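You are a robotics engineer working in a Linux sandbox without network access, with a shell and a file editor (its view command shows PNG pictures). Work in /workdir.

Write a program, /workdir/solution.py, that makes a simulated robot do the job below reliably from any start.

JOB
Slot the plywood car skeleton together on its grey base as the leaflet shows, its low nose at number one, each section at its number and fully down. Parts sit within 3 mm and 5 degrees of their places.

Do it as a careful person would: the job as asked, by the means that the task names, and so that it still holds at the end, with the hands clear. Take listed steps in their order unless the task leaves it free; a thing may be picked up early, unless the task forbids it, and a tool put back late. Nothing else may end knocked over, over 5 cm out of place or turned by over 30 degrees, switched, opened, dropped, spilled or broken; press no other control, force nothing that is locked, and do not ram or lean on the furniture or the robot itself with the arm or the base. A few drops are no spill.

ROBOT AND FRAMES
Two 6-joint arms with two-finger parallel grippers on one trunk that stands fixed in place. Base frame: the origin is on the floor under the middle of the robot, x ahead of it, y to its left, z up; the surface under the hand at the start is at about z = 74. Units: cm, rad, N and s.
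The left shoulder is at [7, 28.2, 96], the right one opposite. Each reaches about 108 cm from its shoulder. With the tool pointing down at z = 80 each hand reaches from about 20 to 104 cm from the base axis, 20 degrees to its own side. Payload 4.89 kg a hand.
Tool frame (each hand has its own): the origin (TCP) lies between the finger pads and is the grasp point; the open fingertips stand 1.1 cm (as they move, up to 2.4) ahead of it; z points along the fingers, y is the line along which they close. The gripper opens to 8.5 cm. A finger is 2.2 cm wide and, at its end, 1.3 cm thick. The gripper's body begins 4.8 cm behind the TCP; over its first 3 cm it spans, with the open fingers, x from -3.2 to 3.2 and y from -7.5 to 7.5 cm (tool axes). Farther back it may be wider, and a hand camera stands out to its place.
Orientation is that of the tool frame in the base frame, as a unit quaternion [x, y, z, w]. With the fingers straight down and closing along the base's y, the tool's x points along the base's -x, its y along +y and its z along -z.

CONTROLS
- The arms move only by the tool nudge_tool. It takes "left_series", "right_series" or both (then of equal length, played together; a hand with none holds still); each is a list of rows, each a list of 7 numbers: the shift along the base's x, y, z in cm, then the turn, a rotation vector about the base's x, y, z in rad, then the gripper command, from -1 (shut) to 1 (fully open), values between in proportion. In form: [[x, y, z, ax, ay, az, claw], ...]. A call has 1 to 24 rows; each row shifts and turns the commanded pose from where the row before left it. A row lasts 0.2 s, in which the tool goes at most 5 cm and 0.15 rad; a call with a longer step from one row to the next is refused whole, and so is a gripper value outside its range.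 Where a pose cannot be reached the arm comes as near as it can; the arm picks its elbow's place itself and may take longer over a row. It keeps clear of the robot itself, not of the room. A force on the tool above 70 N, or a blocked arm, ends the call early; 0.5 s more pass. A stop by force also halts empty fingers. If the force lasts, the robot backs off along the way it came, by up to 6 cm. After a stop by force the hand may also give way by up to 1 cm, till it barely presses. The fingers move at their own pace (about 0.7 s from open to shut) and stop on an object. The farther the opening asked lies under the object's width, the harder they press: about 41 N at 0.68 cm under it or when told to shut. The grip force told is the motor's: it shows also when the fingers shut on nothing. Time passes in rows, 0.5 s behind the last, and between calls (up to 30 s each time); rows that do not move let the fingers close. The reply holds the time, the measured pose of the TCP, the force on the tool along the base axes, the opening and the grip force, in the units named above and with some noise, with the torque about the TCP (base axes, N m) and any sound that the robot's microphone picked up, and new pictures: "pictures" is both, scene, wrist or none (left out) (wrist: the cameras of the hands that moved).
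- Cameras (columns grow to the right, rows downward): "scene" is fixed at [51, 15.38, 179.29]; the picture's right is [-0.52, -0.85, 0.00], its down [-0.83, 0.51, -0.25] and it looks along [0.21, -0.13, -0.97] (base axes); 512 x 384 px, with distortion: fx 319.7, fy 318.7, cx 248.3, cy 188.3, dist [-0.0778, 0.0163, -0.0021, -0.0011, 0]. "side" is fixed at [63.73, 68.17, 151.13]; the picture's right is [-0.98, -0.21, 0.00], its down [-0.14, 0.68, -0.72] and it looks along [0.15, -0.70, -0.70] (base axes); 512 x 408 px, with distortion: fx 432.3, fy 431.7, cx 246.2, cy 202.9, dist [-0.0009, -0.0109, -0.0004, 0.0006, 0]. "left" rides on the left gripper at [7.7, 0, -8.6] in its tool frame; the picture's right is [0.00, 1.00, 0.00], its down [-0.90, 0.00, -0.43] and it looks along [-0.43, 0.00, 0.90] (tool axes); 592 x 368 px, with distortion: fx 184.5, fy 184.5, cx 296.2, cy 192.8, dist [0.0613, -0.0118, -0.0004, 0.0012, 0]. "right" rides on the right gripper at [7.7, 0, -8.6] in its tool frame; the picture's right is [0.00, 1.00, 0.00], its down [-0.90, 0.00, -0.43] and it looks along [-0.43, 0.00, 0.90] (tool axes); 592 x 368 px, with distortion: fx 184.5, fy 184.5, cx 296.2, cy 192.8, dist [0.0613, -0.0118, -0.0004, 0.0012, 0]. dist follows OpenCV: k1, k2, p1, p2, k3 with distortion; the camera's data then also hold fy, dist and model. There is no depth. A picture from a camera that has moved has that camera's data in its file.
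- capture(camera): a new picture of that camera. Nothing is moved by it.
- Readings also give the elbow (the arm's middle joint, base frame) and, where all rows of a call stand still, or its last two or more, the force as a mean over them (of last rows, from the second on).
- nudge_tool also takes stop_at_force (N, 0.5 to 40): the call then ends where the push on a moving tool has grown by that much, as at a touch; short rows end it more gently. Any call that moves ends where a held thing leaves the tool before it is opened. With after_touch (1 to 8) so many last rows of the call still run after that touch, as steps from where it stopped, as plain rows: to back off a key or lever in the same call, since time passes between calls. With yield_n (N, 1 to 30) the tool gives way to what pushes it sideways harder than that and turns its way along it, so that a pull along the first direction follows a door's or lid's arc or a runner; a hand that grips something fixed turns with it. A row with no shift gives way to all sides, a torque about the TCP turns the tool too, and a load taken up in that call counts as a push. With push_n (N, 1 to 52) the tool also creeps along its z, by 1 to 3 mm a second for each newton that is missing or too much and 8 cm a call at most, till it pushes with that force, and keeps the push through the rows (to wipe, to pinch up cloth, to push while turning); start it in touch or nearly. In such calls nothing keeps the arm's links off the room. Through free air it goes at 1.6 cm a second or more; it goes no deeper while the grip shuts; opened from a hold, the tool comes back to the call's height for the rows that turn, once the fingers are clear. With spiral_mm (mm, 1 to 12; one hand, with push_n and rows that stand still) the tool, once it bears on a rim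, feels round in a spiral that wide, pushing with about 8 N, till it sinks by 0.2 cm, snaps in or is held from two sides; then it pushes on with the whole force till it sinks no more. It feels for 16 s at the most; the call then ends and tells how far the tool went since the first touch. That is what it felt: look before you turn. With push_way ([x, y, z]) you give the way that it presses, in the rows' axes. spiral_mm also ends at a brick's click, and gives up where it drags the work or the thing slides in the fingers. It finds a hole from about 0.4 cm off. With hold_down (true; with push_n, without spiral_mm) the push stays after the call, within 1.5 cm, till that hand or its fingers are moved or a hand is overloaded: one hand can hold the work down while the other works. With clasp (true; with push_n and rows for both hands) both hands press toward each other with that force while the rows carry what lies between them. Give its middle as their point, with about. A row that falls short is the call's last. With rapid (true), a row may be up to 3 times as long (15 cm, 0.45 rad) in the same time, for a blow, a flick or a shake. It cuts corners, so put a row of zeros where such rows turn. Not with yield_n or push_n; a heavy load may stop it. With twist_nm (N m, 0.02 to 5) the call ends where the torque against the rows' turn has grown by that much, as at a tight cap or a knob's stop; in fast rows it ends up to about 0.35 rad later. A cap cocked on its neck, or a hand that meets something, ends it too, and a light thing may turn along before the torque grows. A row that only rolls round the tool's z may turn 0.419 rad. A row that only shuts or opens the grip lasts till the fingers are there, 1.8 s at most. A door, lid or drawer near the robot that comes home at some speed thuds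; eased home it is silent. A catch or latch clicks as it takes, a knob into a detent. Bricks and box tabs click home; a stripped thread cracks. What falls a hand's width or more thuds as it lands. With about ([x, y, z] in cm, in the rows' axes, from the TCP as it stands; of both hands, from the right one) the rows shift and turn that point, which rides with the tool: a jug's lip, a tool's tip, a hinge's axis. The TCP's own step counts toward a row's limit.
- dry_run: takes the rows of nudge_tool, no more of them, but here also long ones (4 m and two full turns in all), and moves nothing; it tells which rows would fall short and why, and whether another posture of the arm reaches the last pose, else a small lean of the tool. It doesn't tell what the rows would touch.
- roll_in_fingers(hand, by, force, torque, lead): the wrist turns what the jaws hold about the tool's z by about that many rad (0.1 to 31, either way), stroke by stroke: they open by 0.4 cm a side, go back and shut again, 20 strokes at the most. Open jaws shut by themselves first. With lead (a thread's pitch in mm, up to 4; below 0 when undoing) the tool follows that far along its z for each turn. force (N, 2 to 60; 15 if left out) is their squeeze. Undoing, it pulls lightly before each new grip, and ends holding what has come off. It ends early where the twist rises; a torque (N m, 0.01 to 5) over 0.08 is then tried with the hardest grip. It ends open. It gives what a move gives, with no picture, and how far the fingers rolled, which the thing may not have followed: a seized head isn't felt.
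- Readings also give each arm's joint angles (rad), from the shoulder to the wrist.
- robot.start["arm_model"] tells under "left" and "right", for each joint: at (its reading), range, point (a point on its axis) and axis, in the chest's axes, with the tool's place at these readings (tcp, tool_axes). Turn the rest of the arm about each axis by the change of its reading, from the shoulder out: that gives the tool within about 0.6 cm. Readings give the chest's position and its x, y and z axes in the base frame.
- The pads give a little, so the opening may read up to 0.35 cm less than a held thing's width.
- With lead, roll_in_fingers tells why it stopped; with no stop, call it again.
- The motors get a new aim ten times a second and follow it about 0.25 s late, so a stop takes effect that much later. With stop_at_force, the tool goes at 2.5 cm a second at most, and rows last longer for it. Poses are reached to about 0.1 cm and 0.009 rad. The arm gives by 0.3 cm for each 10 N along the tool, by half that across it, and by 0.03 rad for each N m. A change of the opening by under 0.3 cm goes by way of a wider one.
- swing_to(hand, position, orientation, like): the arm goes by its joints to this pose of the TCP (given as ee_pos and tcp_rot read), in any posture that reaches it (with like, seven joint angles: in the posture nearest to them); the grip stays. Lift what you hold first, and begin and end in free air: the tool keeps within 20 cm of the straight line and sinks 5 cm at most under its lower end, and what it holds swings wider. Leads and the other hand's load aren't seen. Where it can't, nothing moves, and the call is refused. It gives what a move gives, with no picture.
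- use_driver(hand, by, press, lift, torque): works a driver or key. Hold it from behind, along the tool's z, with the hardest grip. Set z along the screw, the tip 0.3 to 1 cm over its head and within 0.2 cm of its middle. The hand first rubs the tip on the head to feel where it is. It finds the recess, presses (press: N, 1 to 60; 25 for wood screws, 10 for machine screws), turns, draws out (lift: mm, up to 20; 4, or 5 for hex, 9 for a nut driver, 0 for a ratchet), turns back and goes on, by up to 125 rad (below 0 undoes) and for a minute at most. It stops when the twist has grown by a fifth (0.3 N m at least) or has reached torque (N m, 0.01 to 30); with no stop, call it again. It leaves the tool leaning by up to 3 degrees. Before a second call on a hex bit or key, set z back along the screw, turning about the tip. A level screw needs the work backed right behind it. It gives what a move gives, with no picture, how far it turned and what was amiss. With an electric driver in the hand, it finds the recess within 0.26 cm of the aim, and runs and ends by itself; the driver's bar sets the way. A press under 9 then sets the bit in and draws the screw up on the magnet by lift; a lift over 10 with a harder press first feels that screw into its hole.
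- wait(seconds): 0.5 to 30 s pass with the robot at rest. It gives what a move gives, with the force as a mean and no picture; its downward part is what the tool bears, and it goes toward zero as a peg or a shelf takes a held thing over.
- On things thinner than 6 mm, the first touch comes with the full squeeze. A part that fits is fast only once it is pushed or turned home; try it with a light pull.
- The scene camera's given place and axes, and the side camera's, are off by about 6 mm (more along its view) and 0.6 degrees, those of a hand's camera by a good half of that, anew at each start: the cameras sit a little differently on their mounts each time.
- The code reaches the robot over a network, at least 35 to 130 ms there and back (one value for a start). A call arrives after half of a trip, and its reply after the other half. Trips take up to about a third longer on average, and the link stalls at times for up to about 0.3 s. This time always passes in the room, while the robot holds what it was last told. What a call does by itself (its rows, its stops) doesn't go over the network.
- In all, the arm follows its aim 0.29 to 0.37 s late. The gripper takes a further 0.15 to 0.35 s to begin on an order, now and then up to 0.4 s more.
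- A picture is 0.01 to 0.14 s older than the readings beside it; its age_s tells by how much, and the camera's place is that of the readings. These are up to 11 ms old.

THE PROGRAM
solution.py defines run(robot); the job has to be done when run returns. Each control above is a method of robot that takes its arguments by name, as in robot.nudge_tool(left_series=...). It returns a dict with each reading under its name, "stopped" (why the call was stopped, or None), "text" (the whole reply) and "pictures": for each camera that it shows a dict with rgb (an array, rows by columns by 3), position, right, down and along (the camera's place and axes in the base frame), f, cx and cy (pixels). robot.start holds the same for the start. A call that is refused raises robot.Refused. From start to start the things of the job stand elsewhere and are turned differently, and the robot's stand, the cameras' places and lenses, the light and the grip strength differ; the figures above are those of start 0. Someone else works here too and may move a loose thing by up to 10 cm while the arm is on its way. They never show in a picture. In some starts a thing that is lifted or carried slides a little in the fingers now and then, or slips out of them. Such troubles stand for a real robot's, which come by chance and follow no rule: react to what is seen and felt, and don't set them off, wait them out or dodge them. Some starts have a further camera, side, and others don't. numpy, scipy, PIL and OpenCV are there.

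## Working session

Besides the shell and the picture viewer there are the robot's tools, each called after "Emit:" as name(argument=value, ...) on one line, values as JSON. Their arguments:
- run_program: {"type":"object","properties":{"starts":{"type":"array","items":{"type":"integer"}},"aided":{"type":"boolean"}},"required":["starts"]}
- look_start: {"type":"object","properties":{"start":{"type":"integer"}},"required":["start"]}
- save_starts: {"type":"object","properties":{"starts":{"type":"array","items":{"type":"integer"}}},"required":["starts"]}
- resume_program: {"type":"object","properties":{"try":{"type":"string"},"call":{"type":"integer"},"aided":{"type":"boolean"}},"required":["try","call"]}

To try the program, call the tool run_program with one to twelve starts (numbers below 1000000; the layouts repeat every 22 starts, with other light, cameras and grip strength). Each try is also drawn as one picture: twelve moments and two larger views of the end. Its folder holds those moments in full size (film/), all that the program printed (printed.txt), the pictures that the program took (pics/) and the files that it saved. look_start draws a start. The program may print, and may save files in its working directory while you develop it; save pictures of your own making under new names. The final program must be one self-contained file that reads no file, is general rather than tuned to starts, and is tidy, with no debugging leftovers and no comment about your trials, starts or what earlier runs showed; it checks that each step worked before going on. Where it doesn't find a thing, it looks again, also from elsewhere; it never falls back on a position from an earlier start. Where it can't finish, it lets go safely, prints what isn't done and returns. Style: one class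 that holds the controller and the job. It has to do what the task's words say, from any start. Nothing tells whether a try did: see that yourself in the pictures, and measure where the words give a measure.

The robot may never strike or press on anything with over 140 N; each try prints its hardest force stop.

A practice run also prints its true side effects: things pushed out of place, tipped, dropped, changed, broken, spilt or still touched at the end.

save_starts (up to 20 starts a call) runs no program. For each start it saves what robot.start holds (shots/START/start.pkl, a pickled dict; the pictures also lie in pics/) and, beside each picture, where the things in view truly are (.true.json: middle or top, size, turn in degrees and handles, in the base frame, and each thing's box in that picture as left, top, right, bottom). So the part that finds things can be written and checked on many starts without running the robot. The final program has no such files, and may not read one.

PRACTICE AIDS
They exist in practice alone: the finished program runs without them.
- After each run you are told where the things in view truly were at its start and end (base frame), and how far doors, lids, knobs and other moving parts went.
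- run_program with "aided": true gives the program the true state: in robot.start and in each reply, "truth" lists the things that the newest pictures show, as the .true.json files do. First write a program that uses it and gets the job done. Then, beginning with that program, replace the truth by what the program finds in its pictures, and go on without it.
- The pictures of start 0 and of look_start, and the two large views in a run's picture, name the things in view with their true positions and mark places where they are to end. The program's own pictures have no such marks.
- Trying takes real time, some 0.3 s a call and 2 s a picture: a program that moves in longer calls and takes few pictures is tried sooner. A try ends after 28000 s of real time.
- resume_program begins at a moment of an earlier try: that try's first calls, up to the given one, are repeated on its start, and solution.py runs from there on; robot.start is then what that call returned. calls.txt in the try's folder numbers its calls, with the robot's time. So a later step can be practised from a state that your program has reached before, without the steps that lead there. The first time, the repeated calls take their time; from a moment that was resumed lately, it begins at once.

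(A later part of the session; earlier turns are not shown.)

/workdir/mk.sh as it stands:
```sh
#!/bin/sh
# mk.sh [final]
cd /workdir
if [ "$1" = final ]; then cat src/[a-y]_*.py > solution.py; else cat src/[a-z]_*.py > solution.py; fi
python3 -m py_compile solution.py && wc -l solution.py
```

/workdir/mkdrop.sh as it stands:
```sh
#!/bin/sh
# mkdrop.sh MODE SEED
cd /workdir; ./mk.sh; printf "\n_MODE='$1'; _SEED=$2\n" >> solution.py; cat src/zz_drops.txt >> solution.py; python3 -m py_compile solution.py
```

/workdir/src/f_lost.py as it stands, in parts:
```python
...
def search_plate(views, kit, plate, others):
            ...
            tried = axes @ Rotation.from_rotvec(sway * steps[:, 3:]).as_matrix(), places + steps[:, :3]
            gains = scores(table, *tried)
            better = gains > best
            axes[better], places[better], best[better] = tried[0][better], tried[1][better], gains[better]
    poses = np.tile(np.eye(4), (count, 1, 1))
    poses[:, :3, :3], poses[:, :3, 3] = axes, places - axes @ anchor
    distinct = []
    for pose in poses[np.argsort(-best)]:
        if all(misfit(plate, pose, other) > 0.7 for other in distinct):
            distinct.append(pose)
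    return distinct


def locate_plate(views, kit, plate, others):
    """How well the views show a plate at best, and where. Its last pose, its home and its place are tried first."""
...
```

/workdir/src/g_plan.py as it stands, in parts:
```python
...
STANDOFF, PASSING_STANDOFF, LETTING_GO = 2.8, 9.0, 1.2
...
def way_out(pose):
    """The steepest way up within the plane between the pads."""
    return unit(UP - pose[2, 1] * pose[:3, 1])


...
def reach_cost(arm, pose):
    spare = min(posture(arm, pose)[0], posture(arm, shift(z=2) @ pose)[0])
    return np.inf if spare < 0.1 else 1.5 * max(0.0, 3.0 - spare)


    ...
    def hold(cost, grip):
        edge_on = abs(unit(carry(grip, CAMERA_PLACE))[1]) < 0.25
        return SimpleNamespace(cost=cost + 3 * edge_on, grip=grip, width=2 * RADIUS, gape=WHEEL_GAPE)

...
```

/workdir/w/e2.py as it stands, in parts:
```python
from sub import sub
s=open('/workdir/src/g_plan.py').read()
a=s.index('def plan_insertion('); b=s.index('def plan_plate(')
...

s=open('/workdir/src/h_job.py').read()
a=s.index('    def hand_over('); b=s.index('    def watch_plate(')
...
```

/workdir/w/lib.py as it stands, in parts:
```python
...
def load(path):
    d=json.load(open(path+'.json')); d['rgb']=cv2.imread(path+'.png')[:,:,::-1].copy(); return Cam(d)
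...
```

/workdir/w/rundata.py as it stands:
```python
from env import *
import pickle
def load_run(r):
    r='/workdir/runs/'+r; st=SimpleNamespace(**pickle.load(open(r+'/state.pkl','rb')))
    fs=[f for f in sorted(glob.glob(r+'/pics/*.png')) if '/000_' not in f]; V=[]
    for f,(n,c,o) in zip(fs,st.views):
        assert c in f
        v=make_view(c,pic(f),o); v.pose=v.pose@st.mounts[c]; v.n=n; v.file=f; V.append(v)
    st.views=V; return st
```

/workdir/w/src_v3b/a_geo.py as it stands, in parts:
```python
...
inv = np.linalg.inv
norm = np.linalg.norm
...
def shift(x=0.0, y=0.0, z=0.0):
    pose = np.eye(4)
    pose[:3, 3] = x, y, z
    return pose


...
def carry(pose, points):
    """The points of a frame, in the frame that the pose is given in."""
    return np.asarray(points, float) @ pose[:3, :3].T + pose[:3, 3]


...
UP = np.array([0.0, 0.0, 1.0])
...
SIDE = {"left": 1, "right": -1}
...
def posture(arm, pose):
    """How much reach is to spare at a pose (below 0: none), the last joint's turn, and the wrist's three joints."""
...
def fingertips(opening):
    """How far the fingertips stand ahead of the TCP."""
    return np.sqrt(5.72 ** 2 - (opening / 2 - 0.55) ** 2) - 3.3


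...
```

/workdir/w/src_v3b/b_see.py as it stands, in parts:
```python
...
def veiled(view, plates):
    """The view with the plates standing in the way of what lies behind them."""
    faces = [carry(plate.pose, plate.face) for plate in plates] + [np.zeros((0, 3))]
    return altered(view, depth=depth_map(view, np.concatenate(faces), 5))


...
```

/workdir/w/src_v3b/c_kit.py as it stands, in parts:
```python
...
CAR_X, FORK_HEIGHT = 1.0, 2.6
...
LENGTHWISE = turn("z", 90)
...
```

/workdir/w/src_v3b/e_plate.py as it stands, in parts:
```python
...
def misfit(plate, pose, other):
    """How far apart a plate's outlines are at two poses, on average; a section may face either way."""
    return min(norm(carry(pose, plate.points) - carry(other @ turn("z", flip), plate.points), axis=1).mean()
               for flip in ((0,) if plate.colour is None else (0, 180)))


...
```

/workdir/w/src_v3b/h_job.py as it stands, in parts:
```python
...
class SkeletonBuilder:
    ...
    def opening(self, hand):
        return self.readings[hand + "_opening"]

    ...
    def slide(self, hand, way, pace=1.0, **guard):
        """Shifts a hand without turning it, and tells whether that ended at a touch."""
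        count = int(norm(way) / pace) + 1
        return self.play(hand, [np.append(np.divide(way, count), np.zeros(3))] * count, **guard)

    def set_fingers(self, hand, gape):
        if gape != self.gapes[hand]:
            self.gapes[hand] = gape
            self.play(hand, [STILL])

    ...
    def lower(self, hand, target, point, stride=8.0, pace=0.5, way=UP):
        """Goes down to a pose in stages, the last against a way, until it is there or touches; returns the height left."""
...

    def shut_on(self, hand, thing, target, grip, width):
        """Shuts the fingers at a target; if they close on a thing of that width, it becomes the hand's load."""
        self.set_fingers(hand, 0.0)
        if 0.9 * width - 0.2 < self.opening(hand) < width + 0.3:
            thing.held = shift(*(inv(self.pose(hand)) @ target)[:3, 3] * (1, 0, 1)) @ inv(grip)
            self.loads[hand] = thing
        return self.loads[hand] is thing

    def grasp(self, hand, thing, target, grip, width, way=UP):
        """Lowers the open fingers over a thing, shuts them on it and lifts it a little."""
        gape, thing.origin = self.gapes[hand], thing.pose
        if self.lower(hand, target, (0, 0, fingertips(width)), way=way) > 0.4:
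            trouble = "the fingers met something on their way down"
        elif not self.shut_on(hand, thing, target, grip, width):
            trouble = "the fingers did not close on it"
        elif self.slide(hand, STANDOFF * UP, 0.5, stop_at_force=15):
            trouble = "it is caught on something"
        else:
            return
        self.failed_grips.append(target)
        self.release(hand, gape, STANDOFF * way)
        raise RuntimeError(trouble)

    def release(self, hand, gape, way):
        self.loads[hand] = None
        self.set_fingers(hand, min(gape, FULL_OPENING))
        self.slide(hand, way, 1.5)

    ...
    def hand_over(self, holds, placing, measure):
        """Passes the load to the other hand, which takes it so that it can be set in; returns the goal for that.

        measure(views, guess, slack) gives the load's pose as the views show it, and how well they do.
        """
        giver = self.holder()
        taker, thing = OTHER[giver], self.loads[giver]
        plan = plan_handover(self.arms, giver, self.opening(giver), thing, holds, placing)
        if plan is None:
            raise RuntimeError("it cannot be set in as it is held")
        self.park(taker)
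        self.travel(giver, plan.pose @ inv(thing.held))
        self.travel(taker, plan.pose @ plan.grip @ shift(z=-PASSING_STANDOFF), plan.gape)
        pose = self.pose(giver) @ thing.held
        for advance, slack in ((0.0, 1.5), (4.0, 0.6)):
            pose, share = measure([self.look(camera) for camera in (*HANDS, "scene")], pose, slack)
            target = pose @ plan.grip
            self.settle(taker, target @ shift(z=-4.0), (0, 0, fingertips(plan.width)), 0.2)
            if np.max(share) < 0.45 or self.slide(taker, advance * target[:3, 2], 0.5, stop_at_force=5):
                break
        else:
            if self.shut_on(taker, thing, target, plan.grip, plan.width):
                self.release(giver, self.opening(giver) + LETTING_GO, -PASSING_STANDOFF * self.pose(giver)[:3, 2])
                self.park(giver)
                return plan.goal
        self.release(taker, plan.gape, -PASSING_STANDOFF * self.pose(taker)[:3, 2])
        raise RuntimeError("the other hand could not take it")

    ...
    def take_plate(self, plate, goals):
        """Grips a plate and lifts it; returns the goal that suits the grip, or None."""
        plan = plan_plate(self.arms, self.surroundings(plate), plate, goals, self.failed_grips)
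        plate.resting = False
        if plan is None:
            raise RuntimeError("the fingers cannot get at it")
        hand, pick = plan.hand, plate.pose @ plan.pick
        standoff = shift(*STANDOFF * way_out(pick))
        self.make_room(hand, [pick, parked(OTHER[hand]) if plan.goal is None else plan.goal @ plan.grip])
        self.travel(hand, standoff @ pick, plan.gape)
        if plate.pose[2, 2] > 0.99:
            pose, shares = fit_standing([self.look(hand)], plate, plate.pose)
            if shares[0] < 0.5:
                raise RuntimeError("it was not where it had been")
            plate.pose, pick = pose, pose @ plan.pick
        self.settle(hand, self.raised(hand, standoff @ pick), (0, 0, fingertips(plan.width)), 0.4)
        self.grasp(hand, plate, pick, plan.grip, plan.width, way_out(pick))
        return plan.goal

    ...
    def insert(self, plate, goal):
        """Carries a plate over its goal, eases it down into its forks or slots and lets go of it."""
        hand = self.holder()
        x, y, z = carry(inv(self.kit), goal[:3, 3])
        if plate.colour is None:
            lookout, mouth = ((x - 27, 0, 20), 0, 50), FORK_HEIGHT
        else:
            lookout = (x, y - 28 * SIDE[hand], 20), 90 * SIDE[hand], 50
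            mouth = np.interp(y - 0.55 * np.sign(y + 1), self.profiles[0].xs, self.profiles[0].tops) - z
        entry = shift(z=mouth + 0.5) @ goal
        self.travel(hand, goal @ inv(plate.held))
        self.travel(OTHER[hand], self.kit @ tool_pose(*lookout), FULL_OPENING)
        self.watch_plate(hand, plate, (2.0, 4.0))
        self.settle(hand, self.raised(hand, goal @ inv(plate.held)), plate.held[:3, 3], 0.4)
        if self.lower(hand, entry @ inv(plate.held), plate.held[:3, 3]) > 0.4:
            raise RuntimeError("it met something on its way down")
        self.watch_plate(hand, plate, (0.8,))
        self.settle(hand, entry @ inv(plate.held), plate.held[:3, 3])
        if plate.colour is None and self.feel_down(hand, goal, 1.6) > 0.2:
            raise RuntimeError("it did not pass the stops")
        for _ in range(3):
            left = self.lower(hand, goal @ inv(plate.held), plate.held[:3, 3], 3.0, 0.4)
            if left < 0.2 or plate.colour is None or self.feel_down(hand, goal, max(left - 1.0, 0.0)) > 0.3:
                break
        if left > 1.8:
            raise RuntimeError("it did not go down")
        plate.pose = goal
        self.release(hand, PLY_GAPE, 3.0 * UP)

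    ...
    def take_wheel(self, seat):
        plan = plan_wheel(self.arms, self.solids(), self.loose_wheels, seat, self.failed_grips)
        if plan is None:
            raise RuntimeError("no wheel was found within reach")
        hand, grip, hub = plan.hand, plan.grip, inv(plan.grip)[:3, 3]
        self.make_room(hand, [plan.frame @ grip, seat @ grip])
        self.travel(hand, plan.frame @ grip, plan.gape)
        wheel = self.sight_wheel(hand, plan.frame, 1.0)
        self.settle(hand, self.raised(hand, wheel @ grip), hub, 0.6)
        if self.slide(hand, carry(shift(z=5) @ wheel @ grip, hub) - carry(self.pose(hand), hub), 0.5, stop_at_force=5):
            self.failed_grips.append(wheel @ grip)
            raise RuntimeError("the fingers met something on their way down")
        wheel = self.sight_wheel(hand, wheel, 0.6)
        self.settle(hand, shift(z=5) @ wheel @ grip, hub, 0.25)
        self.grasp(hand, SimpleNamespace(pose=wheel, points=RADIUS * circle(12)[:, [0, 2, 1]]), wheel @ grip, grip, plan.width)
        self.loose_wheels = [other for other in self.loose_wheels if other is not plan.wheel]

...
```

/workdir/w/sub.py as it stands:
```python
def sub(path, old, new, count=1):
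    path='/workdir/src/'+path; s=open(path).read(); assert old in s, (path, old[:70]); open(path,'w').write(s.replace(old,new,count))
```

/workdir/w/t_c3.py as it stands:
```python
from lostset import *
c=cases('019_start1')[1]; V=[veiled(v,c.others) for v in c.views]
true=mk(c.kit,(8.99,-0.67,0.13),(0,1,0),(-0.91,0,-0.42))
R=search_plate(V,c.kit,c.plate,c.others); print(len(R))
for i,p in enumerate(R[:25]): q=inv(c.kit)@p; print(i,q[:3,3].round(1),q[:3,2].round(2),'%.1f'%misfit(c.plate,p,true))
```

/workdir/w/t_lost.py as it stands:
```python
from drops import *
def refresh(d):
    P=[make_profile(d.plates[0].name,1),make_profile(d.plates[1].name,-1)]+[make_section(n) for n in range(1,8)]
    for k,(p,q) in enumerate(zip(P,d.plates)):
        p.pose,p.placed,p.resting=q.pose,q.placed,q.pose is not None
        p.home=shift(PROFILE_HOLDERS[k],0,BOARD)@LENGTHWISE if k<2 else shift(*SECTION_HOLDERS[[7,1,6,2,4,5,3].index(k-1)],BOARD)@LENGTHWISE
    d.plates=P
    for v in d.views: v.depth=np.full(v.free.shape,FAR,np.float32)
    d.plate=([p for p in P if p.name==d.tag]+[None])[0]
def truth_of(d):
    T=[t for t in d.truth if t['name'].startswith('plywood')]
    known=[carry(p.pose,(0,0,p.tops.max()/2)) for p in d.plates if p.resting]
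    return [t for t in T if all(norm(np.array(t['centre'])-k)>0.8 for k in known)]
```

```bash
cd /workdir/w; python3 - <<'E'
from sub import sub
sub('f_lost.py','''misfit(plate, pose, other) > 0.7 for''','''misfit(plate, pose, other) > 0.7 + 0.15 * len(distinct) for''')
E
python3 t_c3.py | awk '$NF<1.5 || NR==1'; cat > t_c4.py <<'E'
from t_lost import *
D=[d for d in load() if d.tag!='wheel']
half=int(sys.argv[1]); last=None; runs=sorted({d.id.split('.')[0] for d in D})[half::2]
for d in D:
    run_=d.id.split('.')[0]
    if run_ not in runs: continue
    refresh(d)
    if run_!=last: found={}
    last=run_
    for p in d.plates:
        if p.name in found: p.pose,p.resting=found[p.name],True
    T=truth_of(d); T=[t for t in T if ('side' in t['name'])==(d.plate.colour is None) and abs(sorted(t['size'])[1]-d.plate.tops.max())<0.25]
    known=[p for p in d.plates if p.resting]
    t=time.time()
    views=[veiled(v,known) for v in d.views[1:]]
    prof=d.plate.colour is None
    d.plate.pose=d.kit@shift(d.place[0],0 if prof else d.place[1],14)@LENGTHWISE
    sc,pose=locate_plate(views,d.kit,d.plate,known)
    mid=carry(pose,(0,0,d.plate.tops.max()/2)); err=min([norm(mid-t['centre']) for t in T]+[99])
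    print(f'{d.id} {d.tag[:12]} {len(views)} {time.time()-t:.0f}s score {sc:.2f} err {err:.2f}','at',carry(inv(d.kit),mid).round(0),'normal z %.2f up %.2f'%(abs(pose[2,1]),pose[2,2]),'' if err<.5 else '<<<<',flush=True)
    if sc>0.6: found[d.tag]=pose
E
python3 t_c4.py 0 > c4_0.txt & python3 t_c4.py 1 > c4_1.txt; wait; cat c4_0.txt c4_1.txt
```

```text
21
11 [ 9.5 -0.6 -0.2] [-0.45 -0.01  0.9 ] 0.5
15.0 the near sid 6 8s score 0.36 err 0.33 at [ 7. -0.  5.] normal z 0.47 up 0.88 
15.1 section 7 6 7s score 0.85 err 0.11 at [-4.  7.  1.] normal z 0.99 up 0.17 
15.2 section 4 6 7s score 0.82 err 0.10 at [7. 8. 9.] normal z 0.01 up 0.94 
17.0 the near sid 6 8s score 0.50 err 29.10 at [36.  8.  3.] normal z 0.63 up 0.78 <<<<
17.1 section 4 6 8s score 0.79 err 0.09 at [ 8. 21.  3.] normal z 0.80 up -0.02 
19.2 section 2 6 8s score 0.38 err 54.59 at [ 34. -19.  -2.] normal z 0.99 up -0.07 <<<<
19.3 section 1 6 6s score 0.84 err 0.08 at [ 1. 15.  6.] normal z 0.95 up -0.31 
24.2 section 1 6 5s score 0.74 err 0.28 at [ 1. 15.  7.] normal z 0.93 up 0.37 
24.3 section 7 6 6s score 0.38 err 99.00 at [5. 6. 8.] normal z 0.66 up -0.04 <<<<
24.4 section 4 6 7s score 0.87 err 0.07 at [16. 31.  4.] normal z 0.13 up -0.99 
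26.0 the far side 6 6s score 0.84 err 0.04 at [4. 0. 6.] normal z 0.38 up 0.92 
26.1 the near sid 6 6s score 0.30 err 27.52 at [32. -1.  0.] normal z 0.92 up 0.38 <<<<
26.2 section 1 6 5s score 0.36 err 99.00 at [23. 11. -0.] normal z 0.78 up -0.63 <<<<
26.3 section 6 6 6s score 0.87 err 0.14 at [-3.  5.  1.] normal z 1.00 up -0.08 
28.0 the far side 6 0s score 0.74 err 0.03 at [4. 0. 6.] normal z 0.00 up 1.00 
28.1 the near sid 6 0s score 0.78 err 0.10 at [21.  0.  5.] normal z 0.00 up 1.00 
28.2 section 6 6 6s score 0.81 err 0.11 at [ 2. 21.  1.] normal z 0.93 up 0.34 
28.3 section 1 6 5s score 0.80 err 0.12 at [-1. 26.  1.] normal z 0.98 up -0.19 
16.0 the far side 6 6s score 0.80 err 0.03 at [8. 0. 1.] normal z 0.91 up 0.42 
16.1 the near sid 6 6s score 0.81 err 0.08 at [14.  0.  2.] normal z 1.00 up 0.07 
16.2 section 5 6 7s score 0.72 err 0.11 at [ 8. -0.  3.] normal z 0.98 up -0.06 
16.3 section 4 6 8s score 0.84 err 0.08 at [5. 5. 4.] normal z 0.97 up 0.16 
18.0 the near sid 6 6s score 0.72 err 0.07 at [20.  0.  7.] normal z 0.00 up 1.00 
18.1 section 5 6 0s score 0.76 err 0.21 at [16. 29.  4.] normal z 0.01 up 1.00 
18.2 section 3 6 7s score 0.80 err 0.10 at [14.  0. -1.] normal z 1.00 up -0.00 
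23.2 section 3 6 7s score 0.86 err 0.10 at [ 5. 18.  4.] normal z 0.55 up 0.82 
23.3 section 4 6 7s score 0.86 err 0.14 at [30. 17.  0.] normal z 0.95 up -0.33 
25.2 section 1 6 6s score 0.75 err 0.12 at [ 1. 21.  2.] normal z 0.33 up 0.95 
25.3 section 5 6 7s score 0.76 err 0.36 at [13. 28.  4.] normal z 0.27 up 0.96 
27.0 the far side 6 6s score 0.77 err 0.03 at [ 3. -0.  9.] normal z 0.00 up 1.00 
27.1 the near sid 6 5s score 0.81 err 0.06 at [-4. -0.  3.] normal z 1.00 up -0.00 
27.2 section 1 6 5s score 0.72 err 0.39 at [-4. 29.  2.] normal z 0.81 up 0.59 
27.3 section 6 6 0s score 0.81 err 0.12 at [ 2. 29.  4.] normal z 0.00 up 1.00 
```

```bash
cd /workdir/w; python3 - <<'E'
from sub import sub
sub('h_job.py','''    def shut_on(self, hand, thing, target, grip, width):
        """Shuts the fingers at a target; if they close on a thing of that width, it becomes the hand's load."""
        self.set_fingers(hand, 0.0)
        if 0.9 * width - 0.2 < self.opening(hand) < width + 0.3:
            thing.held = shift(*(inv(self.pose(hand)) @ target)[:3, 3] * (1, 0, 1)) @ inv(grip)
            self.loads[hand] = thing
        return self.loads[hand] is thing

    def grasp(self, hand, thing, target, grip, width, way=UP):
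        """Lowers the open fingers over a thing, shuts them on it and lifts it a little."""
        gape, thing.origin = self.gapes[hand], thing.pose
        if self.lower(hand, target, (0, 0, fingertips(width)), way=way) > 0.4:
            trouble = "the fingers met something on their way down"
        elif not self.shut_on(hand, thing, target, grip, width):
            trouble = "the fingers did not close on it"
        elif self.slide(hand, STANDOFF * UP, 0.5, stop_at_force=15):
            trouble = "it is caught on something"
        else:
            return
        self.failed_grips.append(target)
        self.release(hand, gape, STANDOFF * way)
        raise RuntimeError(trouble)
''','''    def shut_on(self, hand, thing, target, hold):
        """Shuts the fingers at a target; if they close on about the hold's width, the thing becomes the hand's load."""
        self.set_fingers(hand, 0.0)
        if 0.9 * hold.width - 0.2 < self.opening(hand) < (hold.width + hold.gape) / 2:
            thing.held = shift(*(inv(self.pose(hand)) @ target)[:3, 3] * (1, 0, 1)) @ inv(hold.grip)
            self.loads[hand] = thing
        return self.loads[hand] is thing

    def lift(self, hand, target, hold):
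        """Lifts what was gripped at a target till it hangs square between the pads, or lowers it again; tells which."""
        for _ in range(3):
            if self.slide(hand, STANDOFF * UP, 0.5, stop_at_force=15):
                break
            if self.opening(hand) < hold.width + 0.2:
                return True
        self.lower(hand, target, (0, 0, 0))
        return False

    def grasp(self, hand, thing, target, hold, way=UP):
        """Lowers the open fingers over a thing, shuts them on it and lifts it a little."""
        thing.origin = thing.pose
        if self.lower(hand, target, (0, 0, fingertips(hold.width)), way=way) > 0.4:
            trouble = "the fingers met something on their way down"
        elif not self.shut_on(hand, thing, target, hold):
            trouble = "the fingers did not close on it"
        elif not self.lift(hand, target, hold):
            trouble = "it did not come free"
        else:
            return
        self.failed_grips.append(target)
        self.release(hand, hold.gape, STANDOFF * way)
        raise RuntimeError(trouble)
''')
sub('h_job.py','self.shut_on(taker, thing, target, plan.grip, plan.width)','self.shut_on(taker, thing, target, plan)')
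sub('h_job.py','self.grasp(hand, plate, pick, plan.grip, plan.width, way_out(pick))','self.grasp(hand, plate, pick, plan, way_out(pick))')
sub('h_job.py','wheel @ grip, grip, plan.width)','wheel @ grip, plan)')
sub('h_job.py','''            lookout, mouth = ((x - 27, 0, 20), 0, 50), FORK_HEIGHT
''','''            aside = min(SIDE[hand] * inv(plate.held)[0, 3], 0.0)
            lookout, mouth = ((x - 27, SIDE[hand] * aside, 20), 0, 50), FORK_HEIGHT
''')
sub('g_plan.py','posture(arm, shift(z=2) @ pose)[0])','posture(arm, shift(*STANDOFF * way_out(pose)) @ pose)[0])')
E
grep -h "plan_plate" ../runs/018_start*/log.txt | awk '{print $3,$6}' | sort | uniq -c | sort -k2,2V | tail -30; cat t_a4.py | head -40
```

```text
     39 cost=0.0 hand=left
     22 cost=0.4 hand=left
      2 cost=0.5 hand=left
      3 cost=0.5 hand=right
      1 cost=0.8 hand=left
      2 cost=0.9 hand=right
      4 cost=0.9 hand=left
      1 cost=1.7 hand=left
      3 cost=1.7 hand=right
      3 cost=1.8 hand=left
      3 cost=2.1 hand=right
      4 cost=2.1 hand=left
      1 cost=2.5 hand=left
      6 cost=3.1 hand=left
      5 cost=3.5 hand=left
      1 cost=4.0 hand=right
      1 cost=8.5 hand=left
from rundata import *
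st=SimpleNamespace(**pickle.load(open('/workdir/runs/016_start11/state.pkl','rb')))
arms=st.arms
for x,y in ((72,-9.5),(72,10.5),(77,-4.5),(77,10.5)):
    kit=shift(x,y,76)
    print(x,y,[ [round(posture(arms[h],kit@tool_pose(*l))[0]) for h in HANDS] for l in CAR_LOOKOUTS])
    b=SimpleNamespace(); profs=[make_profile('a',1),make_profile('b',-1)]; secs=[make_section(n) for n in range(1,8)]
    for p,hx in zip(profs,PROFILE_HOLDERS): p.pose=kit@shift(hx,0,BOARD)@LENGTHWISE
    for s,k in zip(secs,(1,3,6,4,5,2,0)): s.pose=kit@shift(*SECTION_HOLDERS[k],BOARD)@LENGTHWISE
    seated=[]
    for p in profs+secs:
        if p is secs[0]:
            for name,w in (('flat27',kit@shift(27,-8.6,-1.3)@turn('x',90)),('flat3',kit@shift(3,-36,-1.3)@turn('x',90)),('flat30',kit@shift(30.3,-20.3,-1.3)@turn('x',90)),('up',kit@shift(28.5,-1.8,.7)@turn('z',-120))):
                o=[]
                for q in POCKETS:
                    pl=plan_wheel(arms,fixtures(kit)+profs+secs,[w],kit@shift(*q,RADIUS)@LENGTHWISE,[])
                    o.append(None if pl is None else (pl.hand[0],pl.kind[2],(pl.frame@pl.grip)[:3,2].round(1).tolist()))
                print('    ',name,o)
            seated=[wheel_solid(kit@shift(*q,RADIUS)@LENGTHWISE) for q in POCKETS]
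        t=time.time(); pl=plan_plate(arms,fixtures(kit)+seated+[o for o in profs+secs if o is not p],p,list(kit@p.seats),[])
        print('  ',p.name,pl.hand,round(pl.cost,1),'HANDOVER' if pl.goal is None else '',f'{time.time()-t:.1f}s',end=';')
        p.pose=kit@p.seats[0]
    print()
```

```bash
cd /workdir/w; sed -i 's/pl.kind\[2\]/pl.index/' t_a4.py; python3 t_a4.py | grep -v "flat\|    up"; ../mkdrop.sh A 2
```

```text
72 -9.5 [[26, 26], [0, -1], [2, -2], [16, 16], [-11, 6], [-12, 8]]
   section 1 left 0.0  1.1s;   section 2 left 0.0  0.9s;   section 3 left 0.4  0.9s;   section 4 left 0.0  0.8s;   section 5 left 0.4  0.9s;   section 6 left 1.8  2.5s;   section 7 left 3.5  6.1s;
72 10.5 [[15, 15], [7, -11], [8, -13], [26, 26], [0, -1], [-1, 1]]
   section 1 left 0.0  0.8s;   section 2 left 0.0  0.8s;   section 3 left 0.0  0.7s;   section 4 left 0.0  0.7s;   section 5 left 0.4  0.9s;   section 6 left 0.4  1.5s;   section 7 left 3.5  6.7s;
77 -4.5 [[27, 23], [-3, -7], [-1, -8], [17, 23], [-12, 0], [-13, 2]]
   section 1 left 0.0  1.0s;   section 2 left 0.0  0.9s;   section 3 left 7.4  1.0s;   section 4 left 0.0  0.7s;   section 5 left 0.8  1.1s;   section 6 left 1.8  2.1s;   section 7 left 3.5  5.3s;
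77 10.5 [[20, 12], [2, -15], [3, -17], [27, 25], [-5, -5], [-5, -3]]
   section 1 left 0.0  0.8s;   section 2 left 0.0  0.8s;   section 3 left 9.4  1.8s;   section 4 left 0.0  0.7s;   section 5 left 0.4  1.0s;   section 6 left 0.4  1.3s;   section 7 left 3.5  5.5s;
1769 solution.py
```

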